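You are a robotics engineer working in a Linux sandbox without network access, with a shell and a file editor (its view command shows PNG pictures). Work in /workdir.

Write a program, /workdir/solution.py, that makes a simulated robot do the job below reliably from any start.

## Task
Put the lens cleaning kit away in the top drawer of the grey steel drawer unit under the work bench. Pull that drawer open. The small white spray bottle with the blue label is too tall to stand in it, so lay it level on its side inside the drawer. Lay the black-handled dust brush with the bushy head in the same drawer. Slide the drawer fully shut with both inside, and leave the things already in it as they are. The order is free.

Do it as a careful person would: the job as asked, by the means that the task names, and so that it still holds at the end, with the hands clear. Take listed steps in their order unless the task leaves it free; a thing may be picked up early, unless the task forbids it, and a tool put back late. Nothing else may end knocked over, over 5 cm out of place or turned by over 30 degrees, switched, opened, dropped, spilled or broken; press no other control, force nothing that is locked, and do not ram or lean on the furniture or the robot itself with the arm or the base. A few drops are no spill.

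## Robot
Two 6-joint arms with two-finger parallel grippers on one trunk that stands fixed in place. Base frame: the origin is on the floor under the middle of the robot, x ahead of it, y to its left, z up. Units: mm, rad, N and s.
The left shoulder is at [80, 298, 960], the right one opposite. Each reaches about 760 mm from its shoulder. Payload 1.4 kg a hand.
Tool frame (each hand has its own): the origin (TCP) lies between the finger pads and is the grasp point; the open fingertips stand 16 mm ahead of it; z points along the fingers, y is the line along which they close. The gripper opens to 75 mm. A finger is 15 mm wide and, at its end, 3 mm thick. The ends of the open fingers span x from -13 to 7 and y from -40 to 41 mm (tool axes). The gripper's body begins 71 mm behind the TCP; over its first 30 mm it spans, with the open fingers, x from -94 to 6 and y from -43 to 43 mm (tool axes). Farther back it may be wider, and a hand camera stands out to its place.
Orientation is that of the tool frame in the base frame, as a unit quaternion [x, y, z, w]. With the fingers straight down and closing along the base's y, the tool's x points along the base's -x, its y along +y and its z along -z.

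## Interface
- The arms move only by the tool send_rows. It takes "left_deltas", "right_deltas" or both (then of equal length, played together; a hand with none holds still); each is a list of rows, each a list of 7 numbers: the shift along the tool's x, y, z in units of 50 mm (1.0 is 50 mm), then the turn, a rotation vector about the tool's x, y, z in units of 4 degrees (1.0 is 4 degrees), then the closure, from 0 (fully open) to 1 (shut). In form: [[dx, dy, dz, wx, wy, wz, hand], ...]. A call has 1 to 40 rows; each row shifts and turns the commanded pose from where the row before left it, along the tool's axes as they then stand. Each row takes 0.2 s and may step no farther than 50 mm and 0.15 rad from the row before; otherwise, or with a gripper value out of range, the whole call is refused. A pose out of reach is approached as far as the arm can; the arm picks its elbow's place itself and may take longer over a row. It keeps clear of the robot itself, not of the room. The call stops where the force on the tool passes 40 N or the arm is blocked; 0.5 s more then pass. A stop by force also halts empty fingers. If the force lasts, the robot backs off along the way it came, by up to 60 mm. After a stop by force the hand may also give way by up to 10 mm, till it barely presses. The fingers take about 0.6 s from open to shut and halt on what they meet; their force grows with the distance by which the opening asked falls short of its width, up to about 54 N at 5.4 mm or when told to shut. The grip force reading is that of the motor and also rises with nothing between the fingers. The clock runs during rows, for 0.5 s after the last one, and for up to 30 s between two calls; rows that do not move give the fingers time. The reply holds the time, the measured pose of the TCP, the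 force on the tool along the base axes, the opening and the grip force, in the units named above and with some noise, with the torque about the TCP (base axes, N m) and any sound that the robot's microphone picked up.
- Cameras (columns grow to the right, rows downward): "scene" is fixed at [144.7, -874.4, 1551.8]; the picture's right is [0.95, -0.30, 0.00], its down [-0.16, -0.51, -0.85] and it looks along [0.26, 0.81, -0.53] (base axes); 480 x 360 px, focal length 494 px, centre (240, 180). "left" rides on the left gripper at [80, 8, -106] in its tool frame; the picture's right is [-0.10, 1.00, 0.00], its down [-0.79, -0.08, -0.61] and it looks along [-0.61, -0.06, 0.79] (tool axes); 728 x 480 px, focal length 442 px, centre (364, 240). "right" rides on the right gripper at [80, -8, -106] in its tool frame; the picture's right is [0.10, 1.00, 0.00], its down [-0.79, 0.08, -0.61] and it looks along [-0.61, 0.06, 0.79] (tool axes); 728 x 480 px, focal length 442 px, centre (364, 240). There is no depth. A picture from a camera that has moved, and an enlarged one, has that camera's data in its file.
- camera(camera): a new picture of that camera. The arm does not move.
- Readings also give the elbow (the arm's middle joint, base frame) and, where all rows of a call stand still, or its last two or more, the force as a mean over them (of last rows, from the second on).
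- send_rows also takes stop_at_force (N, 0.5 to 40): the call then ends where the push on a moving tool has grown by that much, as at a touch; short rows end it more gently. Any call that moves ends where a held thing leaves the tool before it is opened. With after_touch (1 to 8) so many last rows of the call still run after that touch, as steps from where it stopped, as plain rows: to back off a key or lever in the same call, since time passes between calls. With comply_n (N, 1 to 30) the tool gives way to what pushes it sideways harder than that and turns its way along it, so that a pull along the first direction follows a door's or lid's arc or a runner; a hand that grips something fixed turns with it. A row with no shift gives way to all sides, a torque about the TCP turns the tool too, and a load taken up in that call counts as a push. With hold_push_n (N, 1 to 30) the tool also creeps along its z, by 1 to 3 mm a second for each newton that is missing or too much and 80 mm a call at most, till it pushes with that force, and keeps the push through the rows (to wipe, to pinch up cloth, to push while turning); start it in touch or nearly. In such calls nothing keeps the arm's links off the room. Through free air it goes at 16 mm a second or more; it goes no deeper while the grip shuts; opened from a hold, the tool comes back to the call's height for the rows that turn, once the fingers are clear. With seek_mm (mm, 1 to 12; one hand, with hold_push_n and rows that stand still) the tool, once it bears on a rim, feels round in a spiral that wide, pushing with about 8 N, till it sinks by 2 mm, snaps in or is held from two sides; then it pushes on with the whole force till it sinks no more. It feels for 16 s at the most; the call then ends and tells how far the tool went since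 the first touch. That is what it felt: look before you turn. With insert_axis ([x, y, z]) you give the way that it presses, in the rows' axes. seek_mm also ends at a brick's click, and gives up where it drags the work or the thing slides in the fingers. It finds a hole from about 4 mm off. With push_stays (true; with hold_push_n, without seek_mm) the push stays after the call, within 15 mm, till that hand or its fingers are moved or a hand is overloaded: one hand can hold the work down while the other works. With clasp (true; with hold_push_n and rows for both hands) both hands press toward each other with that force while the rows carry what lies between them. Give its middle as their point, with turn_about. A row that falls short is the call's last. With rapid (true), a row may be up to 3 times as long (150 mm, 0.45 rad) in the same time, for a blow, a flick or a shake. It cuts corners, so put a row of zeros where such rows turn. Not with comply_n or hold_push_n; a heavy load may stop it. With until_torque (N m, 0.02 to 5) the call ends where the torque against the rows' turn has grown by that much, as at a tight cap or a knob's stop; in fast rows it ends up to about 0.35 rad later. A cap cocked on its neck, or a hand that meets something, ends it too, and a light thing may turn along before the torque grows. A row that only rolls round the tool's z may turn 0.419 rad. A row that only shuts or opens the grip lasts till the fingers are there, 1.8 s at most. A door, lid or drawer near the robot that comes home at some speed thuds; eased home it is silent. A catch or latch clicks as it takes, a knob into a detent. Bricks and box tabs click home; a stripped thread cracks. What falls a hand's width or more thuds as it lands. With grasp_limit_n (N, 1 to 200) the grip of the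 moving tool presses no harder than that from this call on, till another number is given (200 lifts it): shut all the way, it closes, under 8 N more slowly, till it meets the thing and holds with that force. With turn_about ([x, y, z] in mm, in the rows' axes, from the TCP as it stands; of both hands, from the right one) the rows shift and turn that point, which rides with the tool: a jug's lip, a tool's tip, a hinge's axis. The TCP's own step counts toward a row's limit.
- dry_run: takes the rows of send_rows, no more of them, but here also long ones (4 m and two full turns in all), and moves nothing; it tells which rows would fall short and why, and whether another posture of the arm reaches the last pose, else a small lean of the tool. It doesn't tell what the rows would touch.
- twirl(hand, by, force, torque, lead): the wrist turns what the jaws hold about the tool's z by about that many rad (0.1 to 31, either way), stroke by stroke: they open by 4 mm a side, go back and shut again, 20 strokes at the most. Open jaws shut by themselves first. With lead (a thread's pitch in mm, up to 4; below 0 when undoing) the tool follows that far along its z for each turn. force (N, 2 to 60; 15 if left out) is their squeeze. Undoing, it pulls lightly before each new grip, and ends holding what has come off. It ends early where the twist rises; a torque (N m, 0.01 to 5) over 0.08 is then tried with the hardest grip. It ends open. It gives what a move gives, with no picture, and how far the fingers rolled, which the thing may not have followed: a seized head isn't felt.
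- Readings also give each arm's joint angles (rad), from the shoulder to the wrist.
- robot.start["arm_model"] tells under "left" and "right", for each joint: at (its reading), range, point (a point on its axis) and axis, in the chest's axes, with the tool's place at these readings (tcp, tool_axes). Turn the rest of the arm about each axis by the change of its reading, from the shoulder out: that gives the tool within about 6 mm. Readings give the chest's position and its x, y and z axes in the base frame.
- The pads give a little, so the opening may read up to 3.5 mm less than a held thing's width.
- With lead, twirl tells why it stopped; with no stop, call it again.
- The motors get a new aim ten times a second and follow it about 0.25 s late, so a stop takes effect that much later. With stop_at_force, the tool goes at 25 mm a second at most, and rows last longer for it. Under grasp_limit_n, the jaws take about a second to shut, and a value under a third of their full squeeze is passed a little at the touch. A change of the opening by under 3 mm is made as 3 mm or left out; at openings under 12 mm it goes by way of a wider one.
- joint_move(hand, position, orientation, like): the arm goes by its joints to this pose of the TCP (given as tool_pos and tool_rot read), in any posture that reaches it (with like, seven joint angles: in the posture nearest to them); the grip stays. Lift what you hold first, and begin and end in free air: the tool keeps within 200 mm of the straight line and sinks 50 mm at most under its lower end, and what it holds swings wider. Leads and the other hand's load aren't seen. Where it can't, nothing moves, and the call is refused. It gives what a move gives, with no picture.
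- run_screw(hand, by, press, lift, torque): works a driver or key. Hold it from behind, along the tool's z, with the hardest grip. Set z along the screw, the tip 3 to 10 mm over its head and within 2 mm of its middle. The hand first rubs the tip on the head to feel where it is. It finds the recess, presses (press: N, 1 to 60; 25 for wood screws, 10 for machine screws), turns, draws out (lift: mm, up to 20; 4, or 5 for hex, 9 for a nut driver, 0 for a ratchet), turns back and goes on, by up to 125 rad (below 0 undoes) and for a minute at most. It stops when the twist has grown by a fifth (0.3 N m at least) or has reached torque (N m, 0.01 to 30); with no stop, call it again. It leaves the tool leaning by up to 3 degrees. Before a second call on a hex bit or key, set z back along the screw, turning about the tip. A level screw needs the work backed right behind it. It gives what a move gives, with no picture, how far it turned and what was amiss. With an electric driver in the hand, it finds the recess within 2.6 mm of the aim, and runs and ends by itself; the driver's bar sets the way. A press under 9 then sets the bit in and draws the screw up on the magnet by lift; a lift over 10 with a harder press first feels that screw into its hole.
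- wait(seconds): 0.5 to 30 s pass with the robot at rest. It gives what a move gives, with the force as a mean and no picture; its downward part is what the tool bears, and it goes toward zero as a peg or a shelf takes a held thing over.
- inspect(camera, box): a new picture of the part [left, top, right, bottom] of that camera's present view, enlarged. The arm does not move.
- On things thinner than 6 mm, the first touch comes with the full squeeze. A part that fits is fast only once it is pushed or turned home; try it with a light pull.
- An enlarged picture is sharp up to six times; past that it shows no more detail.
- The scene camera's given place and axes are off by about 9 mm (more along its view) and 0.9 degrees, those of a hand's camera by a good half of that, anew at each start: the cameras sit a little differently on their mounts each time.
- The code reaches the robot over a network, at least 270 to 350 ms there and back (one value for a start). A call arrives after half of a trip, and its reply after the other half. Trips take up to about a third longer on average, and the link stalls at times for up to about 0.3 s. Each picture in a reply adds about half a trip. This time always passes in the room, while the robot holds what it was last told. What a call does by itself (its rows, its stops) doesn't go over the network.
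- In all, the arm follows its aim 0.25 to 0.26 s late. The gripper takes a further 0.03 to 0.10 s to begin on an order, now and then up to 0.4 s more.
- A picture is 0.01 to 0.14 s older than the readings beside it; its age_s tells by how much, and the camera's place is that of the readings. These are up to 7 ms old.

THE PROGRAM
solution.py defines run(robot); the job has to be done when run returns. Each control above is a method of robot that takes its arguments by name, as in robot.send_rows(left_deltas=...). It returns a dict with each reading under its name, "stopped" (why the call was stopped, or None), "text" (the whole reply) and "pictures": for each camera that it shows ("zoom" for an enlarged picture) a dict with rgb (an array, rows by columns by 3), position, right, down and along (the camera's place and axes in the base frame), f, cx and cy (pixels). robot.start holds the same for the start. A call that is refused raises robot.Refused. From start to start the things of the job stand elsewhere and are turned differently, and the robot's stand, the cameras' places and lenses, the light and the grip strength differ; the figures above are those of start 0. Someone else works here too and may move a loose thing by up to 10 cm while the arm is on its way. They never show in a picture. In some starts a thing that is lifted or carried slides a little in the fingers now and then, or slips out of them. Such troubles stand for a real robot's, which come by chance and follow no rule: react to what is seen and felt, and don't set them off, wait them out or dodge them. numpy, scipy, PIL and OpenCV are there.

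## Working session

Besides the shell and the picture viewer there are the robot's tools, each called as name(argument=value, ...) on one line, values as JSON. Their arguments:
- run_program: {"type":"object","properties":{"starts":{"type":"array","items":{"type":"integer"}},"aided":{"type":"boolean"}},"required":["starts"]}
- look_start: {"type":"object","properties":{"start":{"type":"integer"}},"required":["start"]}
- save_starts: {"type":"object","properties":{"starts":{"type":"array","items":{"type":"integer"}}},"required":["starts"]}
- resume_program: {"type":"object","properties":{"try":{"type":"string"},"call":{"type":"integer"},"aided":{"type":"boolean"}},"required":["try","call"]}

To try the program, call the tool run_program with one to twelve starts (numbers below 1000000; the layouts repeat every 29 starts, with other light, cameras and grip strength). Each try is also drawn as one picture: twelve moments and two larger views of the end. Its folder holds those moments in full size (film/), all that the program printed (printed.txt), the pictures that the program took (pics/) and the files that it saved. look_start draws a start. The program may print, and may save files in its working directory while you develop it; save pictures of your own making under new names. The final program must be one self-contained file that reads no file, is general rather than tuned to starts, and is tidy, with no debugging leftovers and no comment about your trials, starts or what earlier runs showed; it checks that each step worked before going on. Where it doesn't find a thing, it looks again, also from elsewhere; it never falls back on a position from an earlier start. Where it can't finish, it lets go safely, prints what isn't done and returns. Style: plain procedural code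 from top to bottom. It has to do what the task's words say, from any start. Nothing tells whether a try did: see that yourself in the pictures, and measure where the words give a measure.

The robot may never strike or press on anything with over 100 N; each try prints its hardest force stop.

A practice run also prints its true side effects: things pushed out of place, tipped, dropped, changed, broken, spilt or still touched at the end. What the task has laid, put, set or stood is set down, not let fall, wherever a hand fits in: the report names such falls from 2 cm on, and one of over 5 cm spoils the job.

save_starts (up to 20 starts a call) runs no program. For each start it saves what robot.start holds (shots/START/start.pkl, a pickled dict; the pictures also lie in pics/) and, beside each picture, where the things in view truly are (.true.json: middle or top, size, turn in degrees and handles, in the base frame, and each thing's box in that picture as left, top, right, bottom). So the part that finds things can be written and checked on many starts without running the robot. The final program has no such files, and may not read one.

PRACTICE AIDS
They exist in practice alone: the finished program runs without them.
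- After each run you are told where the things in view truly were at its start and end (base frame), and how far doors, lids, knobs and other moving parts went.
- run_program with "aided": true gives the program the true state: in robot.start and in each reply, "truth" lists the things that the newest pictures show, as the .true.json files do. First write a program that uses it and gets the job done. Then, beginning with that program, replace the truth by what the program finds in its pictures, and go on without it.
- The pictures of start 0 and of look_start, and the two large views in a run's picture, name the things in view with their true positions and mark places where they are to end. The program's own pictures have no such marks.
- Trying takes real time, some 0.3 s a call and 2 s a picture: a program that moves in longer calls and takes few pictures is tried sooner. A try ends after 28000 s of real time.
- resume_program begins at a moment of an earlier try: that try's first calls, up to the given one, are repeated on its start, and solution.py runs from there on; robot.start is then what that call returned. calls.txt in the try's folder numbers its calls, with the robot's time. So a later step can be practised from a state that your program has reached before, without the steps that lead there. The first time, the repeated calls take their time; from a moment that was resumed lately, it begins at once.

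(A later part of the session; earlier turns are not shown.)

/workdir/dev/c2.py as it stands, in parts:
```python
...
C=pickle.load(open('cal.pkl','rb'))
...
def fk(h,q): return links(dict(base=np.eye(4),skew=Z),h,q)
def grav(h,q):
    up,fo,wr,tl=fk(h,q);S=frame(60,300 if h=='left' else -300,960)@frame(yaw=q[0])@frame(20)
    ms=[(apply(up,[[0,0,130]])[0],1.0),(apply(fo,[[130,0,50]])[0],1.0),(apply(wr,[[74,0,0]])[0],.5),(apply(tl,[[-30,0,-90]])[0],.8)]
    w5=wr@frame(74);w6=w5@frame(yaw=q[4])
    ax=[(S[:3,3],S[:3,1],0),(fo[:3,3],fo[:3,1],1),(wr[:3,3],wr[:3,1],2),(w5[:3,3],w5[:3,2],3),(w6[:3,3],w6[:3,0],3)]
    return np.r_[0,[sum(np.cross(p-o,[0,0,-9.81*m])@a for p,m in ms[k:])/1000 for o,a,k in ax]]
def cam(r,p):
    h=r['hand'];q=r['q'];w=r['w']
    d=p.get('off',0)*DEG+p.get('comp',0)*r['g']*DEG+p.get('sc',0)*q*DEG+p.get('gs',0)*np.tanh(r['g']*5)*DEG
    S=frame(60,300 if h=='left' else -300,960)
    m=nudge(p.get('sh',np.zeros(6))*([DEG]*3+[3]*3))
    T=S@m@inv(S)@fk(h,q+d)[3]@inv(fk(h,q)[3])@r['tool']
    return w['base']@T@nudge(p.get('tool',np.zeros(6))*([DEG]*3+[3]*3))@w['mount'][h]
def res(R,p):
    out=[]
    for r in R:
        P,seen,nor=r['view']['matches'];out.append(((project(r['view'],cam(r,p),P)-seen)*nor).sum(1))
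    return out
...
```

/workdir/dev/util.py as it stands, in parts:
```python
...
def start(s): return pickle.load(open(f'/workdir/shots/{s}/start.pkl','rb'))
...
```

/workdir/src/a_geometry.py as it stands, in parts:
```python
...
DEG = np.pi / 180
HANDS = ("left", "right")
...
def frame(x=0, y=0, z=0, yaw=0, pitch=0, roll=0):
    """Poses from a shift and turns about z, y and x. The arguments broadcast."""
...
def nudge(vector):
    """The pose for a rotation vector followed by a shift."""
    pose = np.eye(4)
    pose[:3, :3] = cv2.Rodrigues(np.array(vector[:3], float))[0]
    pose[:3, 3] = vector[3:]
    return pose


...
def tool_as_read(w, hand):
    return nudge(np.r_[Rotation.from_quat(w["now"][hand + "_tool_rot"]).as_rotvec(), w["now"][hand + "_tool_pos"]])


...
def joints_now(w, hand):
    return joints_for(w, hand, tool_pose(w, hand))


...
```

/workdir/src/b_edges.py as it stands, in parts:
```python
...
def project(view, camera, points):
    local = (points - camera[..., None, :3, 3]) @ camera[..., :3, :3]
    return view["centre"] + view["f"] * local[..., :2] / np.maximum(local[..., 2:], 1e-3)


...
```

```bash
cd /workdir/dev && cat > c3.py <<'EOF'
from c2 import *
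import c2
def terr(r,p):
    T=inv(r['w']['base'])@cam(r,p)@inv(r['w']['mount'][r['hand']]);return T[:3,3]-r['tool'][:3,3]
for run,RR in C.items():
    for h in HANDS:
        R=[r for r in RR if r['hand']==h]
        for r in R: r['g']=grav(h,r['q'])
        print(run,h,len(R))
        s=start(int(run.split('start')[1]));w0=dict(base=np.eye(4),skew=Z,now=s)
        r0=dict(R[0],q=joints_now(w0,h),tool=tool_as_read(w0,h));r0['g']=grav(h,r0['q'])
        for keys in ({'off':[2]*6,'sh':[0,0,0,4,4,4]},{'off':[2]*6,'sh':[0,0,0,4,4,4],'tool':[.3,.3,.3,1,1,1]},{'off':[2]*6,'sh':[0,0,0,4,4,4],'comp':[0,.2,.2,.5,.5,.5]},{'off':[2]*6,'sh':[0,0,0,4,4,4],'gs':[0,.3,.3,.3,.3,.3]},{'off':[2]*6,'sh':[0,0,0,4,4,4],'comp':[0,.2,.2,.5,.5,.5],'tool':[.3,.3,.3,1,1,1]}):
            mk=lambda x:dict(zip(keys,x.reshape(-1,6)*np.array(list(keys.values()))))
            x=least_squares(lambda x:np.r_[np.concatenate(res(R,mk(x)))/6,x],np.zeros(6*len(keys))).x
            print('  ',list(keys),'rms %.2f'%np.mean([np.sqrt(np.mean(e**2)) for e in res(R,mk(x))]),[v.round(2).tolist() for v in mk(x).values()],'home',terr(r0,mk(x)))
EOF
python3 c3.py
```

```text
011_start28 left 14
   ['off', 'sh'] rms 2.01 [[0.34, 0.57, 0.61, 1.95, 0.42, 2.0], [0.0, 0.0, 0.0, 6.43, -1.23, 0.94]] home [11.2  5.6 -0.6]
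   ['off', 'sh', 'tool'] rms 1.33 [[0.38, 0.79, 0.15, 1.87, 0.4, 1.81], [-0.0, 0.0, -0.0, 4.33, -0.0, 2.21], [0.03, -0.11, 0.04, 0.33, -0.05, 2.56]] home [ 5.8  8.2 -3.8]
   ['off', 'sh', 'comp'] rms 1.41 [[0.3, -1.43, 1.16, 2.37, 0.61, 1.85], [-0.0, -0.0, 0.0, 5.67, -1.29, -1.58], [0.0, 0.1, -0.03, -0.05, -0.92, 0.28]] home [ 5.7  7.2 -3.1]
   ['off', 'sh', 'gs'] rms 1.64 [[0.24, 0.4, -0.07, 2.3, 0.61, 1.8], [-0.0, 0.0, 0.0, 4.94, -0.77, -0.36], [-0.0, 0.01, 0.21, 0.0, -0.5, 0.39]] home [ 7.1  6.2 -1.8]
   ['off', 'sh', 'comp', 'tool'] rms 1.19 [[0.25, -0.85, 0.8, 2.11, 0.53, 1.65], [-0.0, -0.0, 0.0, 4.7, -0.17, 0.47], [0.0, 0.08, -0.02, 0.24, -0.26, 0.09], [-0.01, -0.04, 0.04, 0.26, -0.19, 1.96]] home [ 4.1  8.4 -3.8]
011_start28 right 9
   ['off', 'sh'] rms 2.11 [[-1.03, 0.12, 0.69, 4.59, -0.77, -4.76], [-0.0, -0.0, 0.0, 4.53, 1.82, -1.26]] home [ -2.3 -13.6  -3. ]
   ['off', 'sh', 'tool'] rms 1.52 [[-1.3, -0.33, 0.76, 5.04, -0.5, -4.85], [0.0, 0.0, 0.0, 5.03, 2.67, -1.89], [0.06, 0.02, -0.1, -1.01, -0.37, 0.69]] home [ -0.  -13.5  -5. ]
   ['off', 'sh', 'comp'] rms 1.93 [[-1.34, 1.01, 0.48, 4.24, -0.65, -4.89], [-0.0, -0.0, 0.0, 5.05, 2.79, -0.16], [0.0, -0.06, 0.06, 0.13, 0.42, 0.31]] home [  1.4 -10.9  -2.5]
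   ['off', 'sh', 'gs'] rms 2.03 [[-1.12, -0.0, 0.69, 4.57, -0.73, -4.82], [-0.0, 0.0, -0.0, 4.46, 1.92, -1.45], [-0.0, -0.0, 0.02, 0.12, 0.03, 0.39]] home [ -2.3 -13.5  -3.2]
   ['off', 'sh', 'comp', 'tool'] rms 1.47 [[-1.37, 0.17, 0.46, 4.85, -0.52, -4.92], [0.0, 0.0, 0.0, 4.89, 2.81, -1.35], [0.0, -0.03, 0.06, -0.06, 0.16, 0.24], [0.04, 0.06, -0.1, -0.99, -0.44, 0.79]] home [  0.8 -13.2  -5.1]
011_start5 left 15
   ['off', 'sh'] rms 1.57 [[0.22, -0.34, 0.66, 3.61, 1.06, -1.33], [-0.0, 0.0, -0.0, 5.38, -0.41, -1.25]] home [-0.2  6.3 -1.4]
   ['off', 'sh', 'tool'] rms 1.42 [[0.33, -0.34, 0.61, 3.7, 1.07, -1.19], [-0.0, -0.0, -0.0, 5.32, -0.74, -1.28], [-0.15, -0.28, -0.02, 0.23, -0.16, 0.37]] home [-1.1  5.6 -2.3]
   ['off', 'sh', 'comp'] rms 1.38 [[0.27, -1.12, 1.07, 3.67, 1.08, -1.32], [-0.0, 0.0, -0.0, 6.17, -0.92, -1.25], [0.0, 0.06, -0.01, 0.28, 0.56, 0.44]] home [ 0.7  5.5 -0.7]
   ['off', 'sh', 'gs'] rms 1.42 [[0.24, -0.23, 0.67, 3.57, 1.03, -1.32], [0.0, 0.0, -0.0, 5.86, -0.51, -0.79], [0.0, -0.01, 0.02, 0.11, 0.2, 0.43]] home [ 1.5  6.  -0.8]
   ['off', 'sh', 'comp', 'tool'] rms 1.35 [[0.31, -0.89, 0.9, 3.72, 1.08, -1.22], [0.0, -0.0, 0.0, 5.89, -0.95, -1.21], [-0.0, 0.04, -0.01, 0.2, 0.4, 0.35], [-0.07, -0.21, -0.03, 0.17, -0.05, 0.33]] home [-0.3  5.5 -1.7]
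011_start5 right 14
   ['off', 'sh'] rms 2.35 [[0.67, -0.3, 0.91, -2.23, -0.44, 0.12], [-0.0, -0.0, 0.0, 0.32, -2.42, -0.18]] home [ 4.8 -3.1 -4. ]
   ['off', 'sh', 'tool'] rms 1.30 [[0.02, 0.41, 0.07, -2.1, -0.28, -0.51], [-0.0, -0.0, 0.0, -1.99, -0.98, 1.35], [0.52, 0.12, -0.01, -0.28, -0.08, 1.31]] home [ 3.  -1.3 -3.8]
   ['off', 'sh', 'comp'] rms 1.72 [[0.6, -0.67, 0.37, -2.19, -0.75, 0.04], [-0.0, 0.0, -0.0, -0.13, -0.74, -0.08], [-0.0, 0.06, 0.11, 0.5, -0.69, -0.16]] home [ 4.2  0.9 -3.6]
   ['off', 'sh', 'gs'] rms 1.76 [[0.68, -0.09, 0.18, -2.22, -0.64, -0.03], [-0.0, 0.0, 0.0, -0.89, -2.63, -0.41], [0.0, -0.0, 0.3, 0.02, -0.45, -0.08]] home [ 3.  -3.4 -4.2]
   ['off', 'sh', 'comp', 'tool'] rms 1.13 [[0.04, -0.32, 0.26, -2.07, -0.44, -0.48], [0.0, -0.0, 0.0, -1.94, -0.27, 1.09], [0.0, 0.05, 0.02, 0.37, -0.11, -0.18], [0.44, 0.07, -0.01, -0.19, -0.08, 1.3]] home [ 2.1  0.2 -3.4]
011_start38 left 11
   ['off', 'sh'] rms 1.31 [[0.68, 0.18, 1.3, -0.32, 1.76, 0.63], [0.0, -0.0, 0.0, 1.13, -3.11, 1.01]] home [-4.4 -4.1 -1.9]
   ['off', 'sh', 'tool'] rms 1.21 [[0.35, 0.21, 1.06, -0.08, 1.8, 0.4], [-0.0, 0.0, 0.0, 0.89, -2.3, 1.33], [0.18, -0.01, 0.01, -0.42, 0.09, 1.16]] home [-3.2 -2.6 -3.5]
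   ['off', 'sh', 'comp'] rms 1.28 [[0.81, 0.13, 0.86, -0.14, 1.76, 0.81], [0.0, 0.0, 0.0, 0.53, -2.92, 0.66], [-0.0, 0.01, 0.03, 0.09, -0.32, 0.12]] home [-6.2 -2.7 -1.7]
   ['off', 'sh', 'gs'] rms 1.27 [[0.83, 0.21, 0.72, 0.04, 1.77, 0.86], [-0.0, -0.0, -0.0, 0.25, -2.64, 0.27], [0.0, 0.0, 0.02, 0.06, -0.2, 0.17]] home [-6.8 -1.4 -1.9]
   ['off', 'sh', 'comp', 'tool'] rms 1.19 [[0.4, 0.09, 0.96, 0.19, 1.77, 0.46], [0.0, 0.0, 0.0, 0.64, -2.03, 0.6], [-0.0, 0.0, -0.03, 0.07, -0.34, 0.13], [0.15, -0.04, 0.01, -0.39, -0.03, 0.92]] home [-4.2 -2.  -3.5]
011_start38 right 15
   ['off', 'sh'] rms 1.72 [[-0.24, -0.51, 0.93, -0.76, 1.42, -1.46], [-0.0, -0.0, -0.0, 1.39, -2.15, -0.74]] home [ 2.3 -5.3 -3.1]
   ['off', 'sh', 'tool'] rms 1.45 [[-0.48, -0.25, 0.66, -0.54, 1.43, -1.71], [0.0, -0.0, -0.0, 0.94, -1.26, -0.55], [0.04, -0.23, -0.03, -0.19, -0.18, 0.47]] home [ 2.4 -4.4 -4.1]
   ['off', 'sh', 'comp'] rms 1.36 [[-0.42, -1.26, 1.37, -0.83, 1.38, -1.54], [-0.0, 0.0, 0.0, 2.09, -0.58, 0.08], [0.0, 0.07, 0.02, 0.48, 0.81, 0.26]] home [ 3.1 -2.4 -1.3]
   ['off', 'sh', 'gs'] rms 1.38 [[-0.48, -0.06, 0.55, -0.8, 1.41, -1.66], [-0.0, 0.0, 0.0, 1.44, -1.0, 0.64], [-0.0, -0.0, 0.27, 0.19, 0.25, 0.19]] home [ 4.  -3.1 -1. ]
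   ['off', 'sh', 'comp', 'tool'] rms 1.18 [[-0.56, -0.82, 0.86, -0.61, 1.37, -1.7], [0.0, 0.0, 0.0, 1.39, -0.34, 0.4], [-0.0, 0.06, 0.03, 0.44, 0.55, 0.18], [0.01, -0.09, -0.04, -0.59, -0.12, 0.76]] home [ 4.1 -2.4 -2.9]
```

```bash
cd /workdir/dev && cat > c4.py <<'EOF'
from c2 import *
def cam(r,p):
    h=r['hand'];q=r['q'];w=r['w']
    d=p.get('off',0)*DEG+p.get('comp',0)*r['g']*DEG+p.get('gs',0)*np.tanh(r['g']*5)*DEG
    S=frame(60,300 if h=='left' else -300,960)
    m=nudge(p.get('sh',np.zeros(6))*([DEG]*3+[1]*3))
    T=fk(h,q+d)[3]
    if 'pos' in p: T[:3,3]=fk(h,q+d+p['pos']*DEG)[3][:3,3]
    T=S@m@inv(S)@T@inv(fk(h,q)[3])@r['tool']
    if 'rad' in p: T[:3,3]+=frame(yaw=q[0])[:3,:3]@p['rad'][3:]
    return w['base']@T@nudge(p.get('tool',np.zeros(6))*([DEG]*3+[1]*3))@w['mount'][h]
def res(R,p):
    out=[]
    for r in R:
        P,seen,nor=r['view']['matches'];out.append(((project(r['view'],cam(r,p),P)-seen)*nor).sum(1))
    return out
def job(a):
        run,h=a;R=[r for r in C[run] if r['hand']==h]
        for r in R: r['g']=grav(h,r['q'])
        o=f'{run} {h} {len(R)}'
        B={'off':[2]*6,'comp':[0,.1,.1,.5,.5,.5],'tool':[.3,.3,.3,3,3,3]}
        for keys in ({**B,'pos':[0,0,0,3,3,3]},{**B,'sh':[0,0,0,12,12,12]},{**B,'rad':[0,0,0,12,12,12]},{**B,'sh':[1,1,1,12,12,12]},{**B,'pos':[0,0,0,3,3,3],'sh':[0,0,0,12,12,12],'rad':[0,0,0,12,12,12]}):
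            mk=lambda x:dict(zip(keys,x.reshape(-1,6)*np.array(list(keys.values()))))
            x=least_squares(lambda x:np.r_[np.concatenate(res(R,mk(x)))/6,x],np.zeros(6*len(keys))).x
            o+='\n   %s rms %.2f %s'%(list(keys)[3:],np.mean([np.sqrt(np.mean(e**2)) for e in res(R,mk(x))]),[(v.round(1)+0).tolist() for v in mk(x).values()])
        return o
if __name__=='__main__':
    from multiprocessing import Pool
    for o in Pool(2).map(job,[(r,h) for r in C for h in HANDS]): print(o)
EOF
python3 c4.py
```

```text
011_start28 left 14
   ['pos'] rms 1.57 [[0.7, -0.9, 0.3, 2.4, 0.8, 1.6], [0.0, 0.1, -0.1, 0.5, -0.8, 0.1], [0.1, 0.1, 0.0, 0.0, 0.1, 10.2], [0.0, 0.0, 0.0, -1.0, -1.0, -0.2]]
   ['sh'] rms 1.19 [[0.2, -0.8, 0.8, 2.1, 0.5, 1.6], [0.0, 0.1, 0.0, 0.2, -0.3, 0.1], [0.0, 0.0, 0.0, 0.8, -0.6, 5.9], [0.0, 0.0, 0.0, 14.0, -0.5, 1.6]]
   ['rad'] rms 1.52 [[0.8, 0.2, 0.1, 2.0, 0.7, 1.7], [0.0, 0.0, 0.0, 0.3, -0.6, 0.1], [0.0, 0.0, 0.0, -0.1, -0.6, 10.9], [0.0, 0.0, 0.0, 4.6, -3.3, 6.5]]
   ['sh'] rms 0.94 [[0.1, -0.2, 0.3, 2.3, 0.5, 1.0], [0.0, 0.1, 0.0, 0.3, 0.2, 0.1], [0.1, 0.1, 0.0, 1.6, -0.6, 2.8], [0.2, -1.1, 0.0, 8.4, -2.1, -4.6]]
   ['pos', 'sh', 'rad'] rms 1.13 [[0.1, -0.7, 0.5, 2.2, 0.7, 1.5], [0.0, 0.1, 0.0, 0.2, -0.3, 0.1], [0.1, 0.0, 0.0, 0.6, -0.2, 4.5], [0.0, 0.0, 0.0, 0.1, -0.8, -0.1], [0.0, 0.0, 0.0, 16.0, 1.0, 0.1], [0.0, 0.0, 0.0, -2.8, -0.9, 0.1]]
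011_start28 right 9
   ['pos'] rms 1.53 [[-1.3, 0.5, -0.3, 5.5, -0.8, -4.9], [0.0, 0.0, 0.0, 0.2, -0.1, 0.2], [-0.1, 0.0, -0.1, -2.3, -3.3, 11.8], [0.0, 0.0, 0.0, -3.6, 0.7, -2.3]]
   ['sh'] rms 1.47 [[-1.4, 0.1, 0.5, 4.9, -0.5, -4.9], [0.0, 0.0, 0.0, -0.1, 0.2, 0.2], [0.0, 0.1, -0.1, -3.0, -1.3, 2.4], [0.0, 0.0, 0.0, 14.7, 8.4, -4.1]]
   ['rad'] rms 1.74 [[-1.1, -0.9, 0.7, 4.9, -0.5, -5.0], [0.0, 0.0, 0.0, 0.0, -0.4, 0.3], [0.0, 0.1, -0.1, -3.1, -0.8, 6.7], [0.0, 0.0, 0.0, 9.4, -5.9, -5.8]]
   ['sh'] rms 1.19 [[-0.3, -0.6, 0.4, 5.6, 0.2, -3.6], [0.0, 0.0, 0.0, 0.3, 0.3, 0.1], [-0.1, -0.1, -0.1, -1.3, -0.6, -0.4], [-1.1, -0.8, -0.1, 19.2, 3.7, -6.4]]
   ['pos', 'sh', 'rad'] rms 1.07 [[-1.6, 0.0, -0.3, 5.9, -0.5, -5.2], [0.0, 0.0, 0.0, 0.1, 0.0, 0.2], [0.0, -0.1, -0.1, -2.5, -2.9, 2.4], [0.0, 0.0, 0.0, -3.1, 0.9, -2.2], [0.0, 0.0, 0.0, 15.1, 12.1, -5.4], [0.0, 0.0, 0.0, -16.0, -1.9, -5.4]]
011_start5 left 15
   ['pos'] rms 2.33 [[0.7, 0.7, -0.9, 5.0, 1.2, -0.8], [0.0, -0.1, -0.1, -0.1, -0.4, 0.0], [-0.2, -0.2, 0.0, -1.2, 0.3, 10.9], [0.0, 0.0, 0.0, -1.1, -0.7, -0.5]]
   ['sh'] rms 1.35 [[0.3, -0.9, 0.9, 3.7, 1.1, -1.2], [0.0, 0.0, 0.0, 0.2, 0.4, 0.4], [-0.1, -0.2, 0.0, 0.5, -0.2, 1.0], [0.0, 0.0, 0.0, 17.6, -2.8, -3.6]]
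   ['rad'] rms 1.93 [[0.6, 1.0, -0.4, 3.9, 1.4, -1.1], [0.0, -0.1, 0.0, 0.2, -0.1, 0.2], [0.0, -0.1, 0.0, -1.9, 0.3, 11.2], [0.0, 0.0, 0.0, 9.9, -2.5, 6.7]]
   ['sh'] rms 1.29 [[0.2, -0.8, 0.8, 3.9, 1.1, -1.5], [0.0, 0.0, 0.0, 0.2, 0.4, 0.3], [0.1, -0.2, 0.0, 0.6, 0.2, 0.2], [0.4, -0.2, 0.0, 16.9, -5.5, -4.0]]
   ['pos', 'sh', 'rad'] rms 1.30 [[0.3, -0.7, 0.8, 3.5, 1.2, -1.3], [0.0, 0.0, 0.0, 0.1, 0.5, 0.3], [-0.1, -0.2, 0.0, 0.6, 0.2, 0.2], [0.0, 0.0, 0.0, 0.6, -0.5, 0.0], [0.0, 0.0, 0.0, 19.1, -3.2, -1.7], [0.0, 0.0, 0.0, 0.4, 0.8, -1.7]]
011_start5 right 14
   ['pos'] rms 1.07 [[0.2, -0.9, 0.9, -2.3, -0.6, -0.4], [0.0, 0.1, 0.0, 0.2, 0.0, -0.2], [0.3, 0.0, 0.0, 1.4, -1.1, -0.2], [0.0, 0.0, 0.0, 0.6, 1.2, -0.8]]
   ['sh'] rms 1.13 [[0.0, -0.3, 0.2, -2.1, -0.4, -0.5], [0.0, 0.0, 0.0, 0.4, -0.1, -0.2], [0.4, 0.1, 0.0, -0.6, -0.2, 4.0], [0.0, 0.0, 0.0, -5.9, -0.9, 3.3]]
   ['rad'] rms 1.11 [[0.1, -0.7, 0.5, -2.1, -0.4, -0.5], [0.0, 0.1, 0.0, 0.3, -0.1, -0.2], [0.5, 0.1, 0.0, 0.0, -0.1, 0.5], [0.0, 0.0, 0.0, -5.3, 1.7, -0.3]]
   ['sh'] rms 0.88 [[0.1, -0.3, 0.3, -1.9, -0.4, -0.1], [0.0, 0.1, 0.0, 0.4, 0.3, -0.1], [0.3, 0.1, 0.0, 0.7, -0.8, 0.8], [-0.2, -0.7, 0.0, -7.2, 1.5, -0.6]]
   ['pos', 'sh', 'rad'] rms 1.01 [[0.1, -0.2, 0.3, -2.2, -0.6, -0.4], [0.0, 0.0, 0.0, 0.2, 0.0, -0.2], [0.3, 0.0, 0.0, 0.6, -1.1, 1.6], [0.0, 0.0, 0.0, 0.3, 1.1, -0.8], [0.0, 0.0, 0.0, -1.1, -1.1, 0.9], [0.0, 0.0, 0.0, -3.7, 1.2, 0.9]]
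011_start38 left 11
   ['pos'] rms 1.19 [[0.2, -0.4, 1.0, 0.8, 1.8, 0.4], [0.0, 0.0, -0.1, 0.2, -0.8, 0.2], [0.1, -0.2, 0.0, -1.2, 0.0, 5.3], [0.0, 0.0, 0.0, -1.0, -1.2, 0.2]]
   ['sh'] rms 1.19 [[0.4, 0.1, 0.9, 0.2, 1.8, 0.5], [0.0, 0.0, 0.0, 0.1, -0.3, 0.1], [0.1, 0.0, 0.0, -1.1, 0.0, 2.7], [0.0, 0.0, 0.0, 1.9, -6.1, 1.9]]
   ['rad'] rms 1.22 [[0.3, 0.3, 0.3, 0.7, 1.9, 0.5], [0.0, 0.0, 0.0, 0.2, -0.7, 0.1], [0.2, 0.0, 0.0, -1.7, 0.2, 5.9], [0.0, 0.0, 0.0, 2.7, -4.6, 1.6]]
   ['sh'] rms 0.97 [[0.0, 0.4, 0.9, 0.1, 1.3, 0.2], [0.0, 0.0, 0.0, 0.3, 0.3, 0.1], [0.1, -0.1, 0.0, 0.0, 0.2, 0.6], [0.2, -0.8, 0.0, 2.6, -4.8, 1.0]]
   ['pos', 'sh', 'rad'] rms 1.12 [[0.4, 0.1, 0.9, 0.2, 1.8, 0.5], [0.0, 0.0, 0.0, 0.2, -0.3, 0.1], [0.1, -0.1, 0.0, -1.1, -0.1, 3.9], [0.0, 0.0, 0.0, -0.1, -1.2, 0.0], [0.0, 0.0, 0.0, 3.7, -4.6, 1.9], [0.0, 0.0, 0.0, -0.4, -1.2, 1.9]]
011_start38 right 15
   ['pos'] rms 1.24 [[-0.9, -0.9, 0.7, -0.4, 1.3, -1.8], [0.0, 0.1, 0.0, 0.4, 0.4, 0.2], [0.0, -0.1, 0.0, -1.8, -0.4, 3.2], [0.0, 0.0, 0.0, 0.2, 0.3, -0.3]]
   ['sh'] rms 1.18 [[-0.6, -0.8, 0.8, -0.6, 1.4, -1.7], [0.0, 0.1, 0.0, 0.4, 0.6, 0.2], [0.0, -0.1, 0.0, -1.8, -0.4, 2.3], [0.0, 0.0, 0.0, 4.1, -1.1, 1.3]]
   ['rad'] rms 1.15 [[-1.0, -0.5, 0.4, -0.4, 1.2, -1.8], [0.0, 0.0, 0.0, 0.4, 0.5, 0.2], [0.0, -0.1, 0.0, -1.7, -0.4, 3.9], [0.0, 0.0, 0.0, -2.4, 2.5, 2.7]]
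   ['sh'] rms 1.02 [[-0.4, -0.4, 0.4, -0.4, 1.4, -1.4], [0.0, 0.1, 0.1, 0.4, 0.6, 0.2], [-0.1, -0.1, 0.0, -1.5, -0.7, 1.4], [0.0, -0.7, -0.1, -0.3, -0.9, -2.2]]
   ['pos', 'sh', 'rad'] rms 1.05 [[-0.5, -0.6, 0.6, -0.7, 1.3, -1.5], [0.0, 0.0, 0.0, 0.3, 0.5, 0.2], [0.0, -0.1, 0.0, -1.4, -0.4, 0.9], [0.0, 0.0, 0.0, 0.6, 0.0, -0.4], [0.0, 0.0, 0.0, 6.6, -2.0, 0.3], [0.0, 0.0, 0.0, -3.7, 2.7, 0.3]]
```

```bash
cd /workdir/dev && cat > c5.py <<'EOF'
from c2 import *
arms=[(run,h,[r for r in C[run] if r['hand']==h]) for run in C for h in HANDS]
for run,h,R in arms:
    for r in R: r['g']=grav(h,r['q']);r['fix']=inv(fk(h,r['q'])[3])@r['tool']
    print(run,h,'g range',np.min([r['g'] for r in R],0),np.max([r['g'] for r in R],0), 'base yaw',np.degrees(np.arctan2(R[0]['w']['base'][1,0],R[0]['w']['base'][0,0])).round(),R[0]['w']['base'][:2,3])
def resid(R,h,a,G):
    q=np.array([r['q'] for r in R]);g=np.array([r['g'] for r in R])
    d=a[:6]*DEG+G['comp']*g*DEG+G['gs']*np.tanh(5*g)*DEG
    S=frame(60,300 if h=='left' else -300,960)
    T=S@nudge(np.r_[G['sh'][:3]*DEG,a[6:9]+G['sh'][3:]])@inv(S)@fk(h,q+d)[3]
    m=R[0]['w']['mount'][h]@nudge((a[9:]+G['cam'])*([DEG]*3+[1]*3));out=[]
    B=frame(0,0,600)@nudge(G['bench']*([DEG]*3+[1]*3))@frame(0,0,-600)@R[0]['w']['base']
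    for r,t in zip(R,T):
        P,seen,nor=r['view']['matches'];out.append(((project(dict(r['view'],f=r['view']['f']*(1+G['f'][0]/100)),B@t@m,P[::2])-seen[::2])*nor[::2]).sum(1))
    return out
SA=np.array([1,1,1,3,2,3,12,12,12,.3,.3,.3,2,2,3])
SG=dict(comp=[0,.1,.1,.5,.5,.5],gs=[0,.3,.3,.3,.3,.3],sh=[1,1,1,5,5,5],cam=[.5,.5,.5,4,4,4],bench=[1,1,1,5,5,5],f=[1,0,0,0,0,0])
def job(keys):
    def un(x):
        G={k:np.zeros(6) for k in SG};G.update({k:v*SG[k] for k,v in zip(keys,x[90:].reshape(-1,6))});return x[:90].reshape(6,15)*SA,G
    def f(x):
        A,G=un(x);return np.r_[np.concatenate([np.concatenate(resid(R,h,a,G)) for (_,h,R),a in zip(arms,A)])/4,x]
    s=least_squares(f,np.zeros(90+6*len(keys)),max_nfev=6);A,G=un(s.x)
    return f"{keys} cost {s.cost:.0f} rms {np.sqrt(np.mean((s.fun[:-len(s.x)]*4)**2)):.2f} {[(k,G[k].round(2).tolist()) for k in keys]}\n{A}"
if __name__=='__main__':
    from multiprocessing import Pool
    for o in Pool(2).map(job,[[],['comp'],['gs'],['sh'],['bench'],['cam','f'],list(SG)]): print(o)
EOF
python3 c5.py
```

```text
011_start28 left g range [ 0.   3.9 -1.1 -0.5 -0.4 -0.1] [ 0.  10.9  4.7  1.   0.6  0.1] base yaw 50.0 [-392.  -407.4]
011_start28 right g range [ 0.   4.2  2.4 -0.2 -0.2 -0.1] [ 0.  11.3  4.9  0.9  0.6  0.1] base yaw 50.0 [-392.  -407.4]
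011_start5 left g range [ 0.   1.2 -2.2 -1.  -0.6 -0.1] [ 0.  11.3  5.1  1.   0.5  0.1] base yaw -5.0 [-555.   23.]
011_start5 right g range [ 0.   4.8 -1.9 -0.6 -0.6 -0.1] [ 0.  11.3  5.1  1.   0.5  0.1] base yaw -5.0 [-555.   23.]
011_start38 left g range [ 0.   0.9  2.5 -0.6 -0.5 -0.1] [ 0.  10.8  5.3  0.7  0.3  0. ] base yaw -46.0 [-380.6  343.9]
011_start38 right g range [ 0.   3.2 -2.4 -1.3 -0.6 -0.1] [ 0.  11.   5.   0.9  0.5  0.1] base yaw -46.0 [-380.6  343.9]
[] cost 289 rms 1.42 []
[[ 0.4  0.8  0.2  1.9  0.4  1.8 13.3  0.3  6.4 -0.1 -0.   0.  -0.2 -5.1  5.5]
 [-1.3 -0.3  0.6  5.1 -0.5 -4.9 14.9  8.1 -5.3  0.  -0.  -0.  -1.3  1.   3.6]
 [ 0.3 -0.3  0.6  3.7  1.1 -1.2 15.8 -2.4 -3.6 -0.2  0.1  0.1 -0.9 -1.7  0.7]
 [ 0.   0.4  0.1 -2.1 -0.3 -0.5 -5.9 -2.9  4.   0.2 -0.4 -0.3  0.6 -1.3  3.8]
 [ 0.4  0.2  1.  -0.   1.8  0.4  2.5 -6.9  4.  -0.  -0.1 -0.1  0.6 -1.2  3.7]
 [-0.5 -0.2  0.6 -0.5  1.4 -1.7  2.7 -3.7 -1.7 -0.2 -0.1 -0.1 -0.3 -0.7  1.5]]
['comp'] cost 254 rms 1.32 [('comp', [-0.0, 0.05, 0.01, 0.3, 0.25, 0.66])]
[[ 0.2 -0.1  0.5  1.9  0.4  1.7 14.6  0.7  5.7  0.1 -0.   0.  -0.4 -4.5  6. ]
 [-1.3 -1.1  0.7  5.3 -0.5 -5.  14.2  8.2 -6.3  0.1 -0.  -0.  -1.4  0.8  4.5]
 [ 0.3 -0.9  0.8  3.7  1.1 -1.3 17.4 -3.  -3.  -0.2  0.1  0.1 -0.6 -1.4  1. ]
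 [-0.  -0.3  0.4 -2.1 -0.3 -0.5 -4.8 -0.5  4.   0.2 -0.3 -0.3  0.6 -1.5  3.9]
 [ 0.3 -0.5  1.2  0.2  1.8  0.4  3.6 -6.9  2.6  0.1 -0.2 -0.1  0.5 -0.8  3.3]
 [-0.5 -0.8  0.8 -0.5  1.4 -1.7  3.1 -2.4 -0.4 -0.1 -0.  -0.  -0.3 -0.4  2.7]]
['gs'] cost 253 rms 1.31 [('gs', [-0.0, 0.08, 0.13, 0.16, 0.1, 0.35])]
[[ 0.2  0.7  0.1  1.7  0.4  1.7 13.6  1.4  7.9  0.1 -0.   0.  -0.4 -4.7  6.6]
 [-1.3 -0.5  0.6  5.  -0.5 -5.  14.5  8.1 -4.8  0.1 -0.   0.  -1.4  0.8  4.5]
 [ 0.3 -0.2  0.4  3.6  1.1 -1.3 16.  -1.8 -0.9 -0.2  0.1  0.1 -1.  -1.9  2.5]
 [-0.1  0.5 -0.2 -2.1 -0.3 -0.6 -7.  -1.2  6.8  0.2 -0.4 -0.3  0.3 -1.9  5.3]
 [ 0.4  0.2  0.7  0.1  1.8  0.4  2.7 -6.3  4.7  0.1 -0.1 -0.1  0.5 -1.2  4.6]
 [-0.6  0.   0.2 -0.4  1.4 -1.8  1.3 -3.7  1.8 -0.1 -0.  -0.  -0.2 -1.3  3.8]]
['sh'] cost 259 rms 1.36 [('sh', [-0.13, -0.48, -0.04, 2.74, -0.46, -1.3])]
[[  0.4   1.   -0.    2.1   0.4   1.7   7.8   0.8   3.1  -0.1  -0.    0.   -0.4  -4.2   3.2]
 [ -1.   -0.    0.5   5.3  -0.2  -4.6  13.7   6.7  -6.   -0.1  -0.1  -0.   -0.9   1.3   1.3]
 [  0.3  -0.1   0.4   3.9   1.1  -1.3  10.1  -1.   -6.6  -0.3   0.1   0.2  -1.2  -1.2  -1.8]
 [  0.2   0.5  -0.   -2.   -0.3  -0.3 -10.5  -1.6   2.3   0.2  -0.3  -0.3   0.2  -0.8   1.5]
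 [  0.4   0.5   0.9   0.    1.6   0.5  -1.7  -5.1   2.5  -0.1  -0.   -0.    0.2  -0.9   2.1]
 [ -0.4  -0.1   0.4  -0.3   1.4  -1.5  -3.6  -2.5  -2.8  -0.2   0.    0.   -0.7  -0.8   1.2]]
['bench'] cost 276 rms 1.40 [('bench', [-0.09, -0.3, -0.06, 2.04, 0.53, 0.52])]
[[ 0.5  0.9  0.1  2.   0.4  1.9 11.4  0.3  6.6 -0.1  0.   0.1 -0.5 -4.7  4.4]
 [-1.  -0.3  0.6  5.2 -0.3 -4.6 15.4  6.2 -5.7 -0.  -0.  -0.  -1.1  1.   2.9]
 [ 0.4 -0.2  0.5  3.8  1.1 -1.3 13.6 -3.5 -4.  -0.3  0.1  0.1 -1.  -1.4 -0.8]
 [ 0.2  0.5  0.  -2.  -0.3 -0.4 -6.9 -4.1  3.8  0.2 -0.3 -0.3  0.4 -0.9  2.3]
 [ 0.3  0.3  1.  -0.   1.6  0.3  3.3 -7.6  4.1 -0.1 -0.1 -0.1  0.6 -1.   2.3]
 [-0.4 -0.1  0.5 -0.4  1.4 -1.7  1.9 -6.5 -1.8 -0.2 -0.  -0.  -0.3 -0.5  0.7]]
['cam', 'f'] cost 282 rms 1.42 [('cam', [-0.06, 0.01, -0.19, -0.53, -1.84, 3.09]), ('f', [0.12, 0.0, 0.0, 0.0, 0.0, 0.0])]
[[ 0.3  0.8  0.1  1.9  0.4  2.  13.2  0.5  6.7 -0.   0.   0.1  0.1 -3.7  2.3]
 [-1.2 -0.2  0.6  5.1 -0.5 -4.7 14.5  7.5 -4.6  0.1  0.   0.  -1.   2.3  1. ]
 [ 0.3 -0.3  0.6  3.7  1.1 -1.1 15.5 -1.9 -3.3 -0.2  0.2  0.2 -0.6 -0.1 -2.1]
 [ 0.1  0.4  0.  -2.1 -0.3 -0.3 -6.1 -3.3  4.3  0.2 -0.3 -0.3  0.7  0.2  0.9]
 [ 0.3  0.2  0.9  0.   1.8  0.6  2.  -6.4  4.4  0.  -0.  -0.1  0.9  0.2  1.3]
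 [-0.5 -0.2  0.6 -0.5  1.4 -1.6  2.5 -4.  -1.5 -0.2  0.   0.  -0.1  0.7 -1.7]]
['comp', 'gs', 'sh', 'cam', 'bench', 'f'] cost 168 rms 1.08 [('comp', [0.0, 0.05, 0.01, 0.17, 0.23, 0.17]), ('gs', [-0.0, -0.07, 0.14, 0.2, 0.23, 0.29]), ('sh', [-0.25, -0.94, 0.02, 2.64, -1.18, -1.22]), ('cam', [0.06, 0.02, -0.18, -0.75, -0.33, 1.22]), ('bench', [0.38, 0.01, -0.21, 0.1, 2.12, -1.21]), ('f', [0.02, 0.0, 0.0, 0.0, 0.0, 0.0])]
[[ 0.2  0.4  0.1  2.   0.4  1.3  5.  -0.2  1.1  0.2  0.   0.  -0.3 -2.   1. ]
 [-0.6 -0.6  0.6  5.5  0.1 -4.2 14.8  4.3 -5.3 -0.1  0.  -0.  -0.5  1.9 -0.1]
 [ 0.3 -0.3  0.2  4.   1.1 -1.4  9.4 -3.8 -6.8 -0.2  0.1  0.1 -0.1  0.1 -3. ]
 [ 0.2  0.2 -0.  -1.9 -0.3 -0.1 -9.8  0.2  3.8  0.2 -0.2 -0.2  0.3  0.3 -0.8]
 [ 0.2 -0.1  1.   0.2  1.5  0.4 -0.3 -5.4  0.5  0.  -0.  -0.1  0.6 -0.3  1.6]
 [-0.4 -0.4  0.2 -0.1  1.4 -1.3 -3.9 -2.  -0.3 -0.1  0.1  0.1 -0.2 -0.2  2. ]]
```

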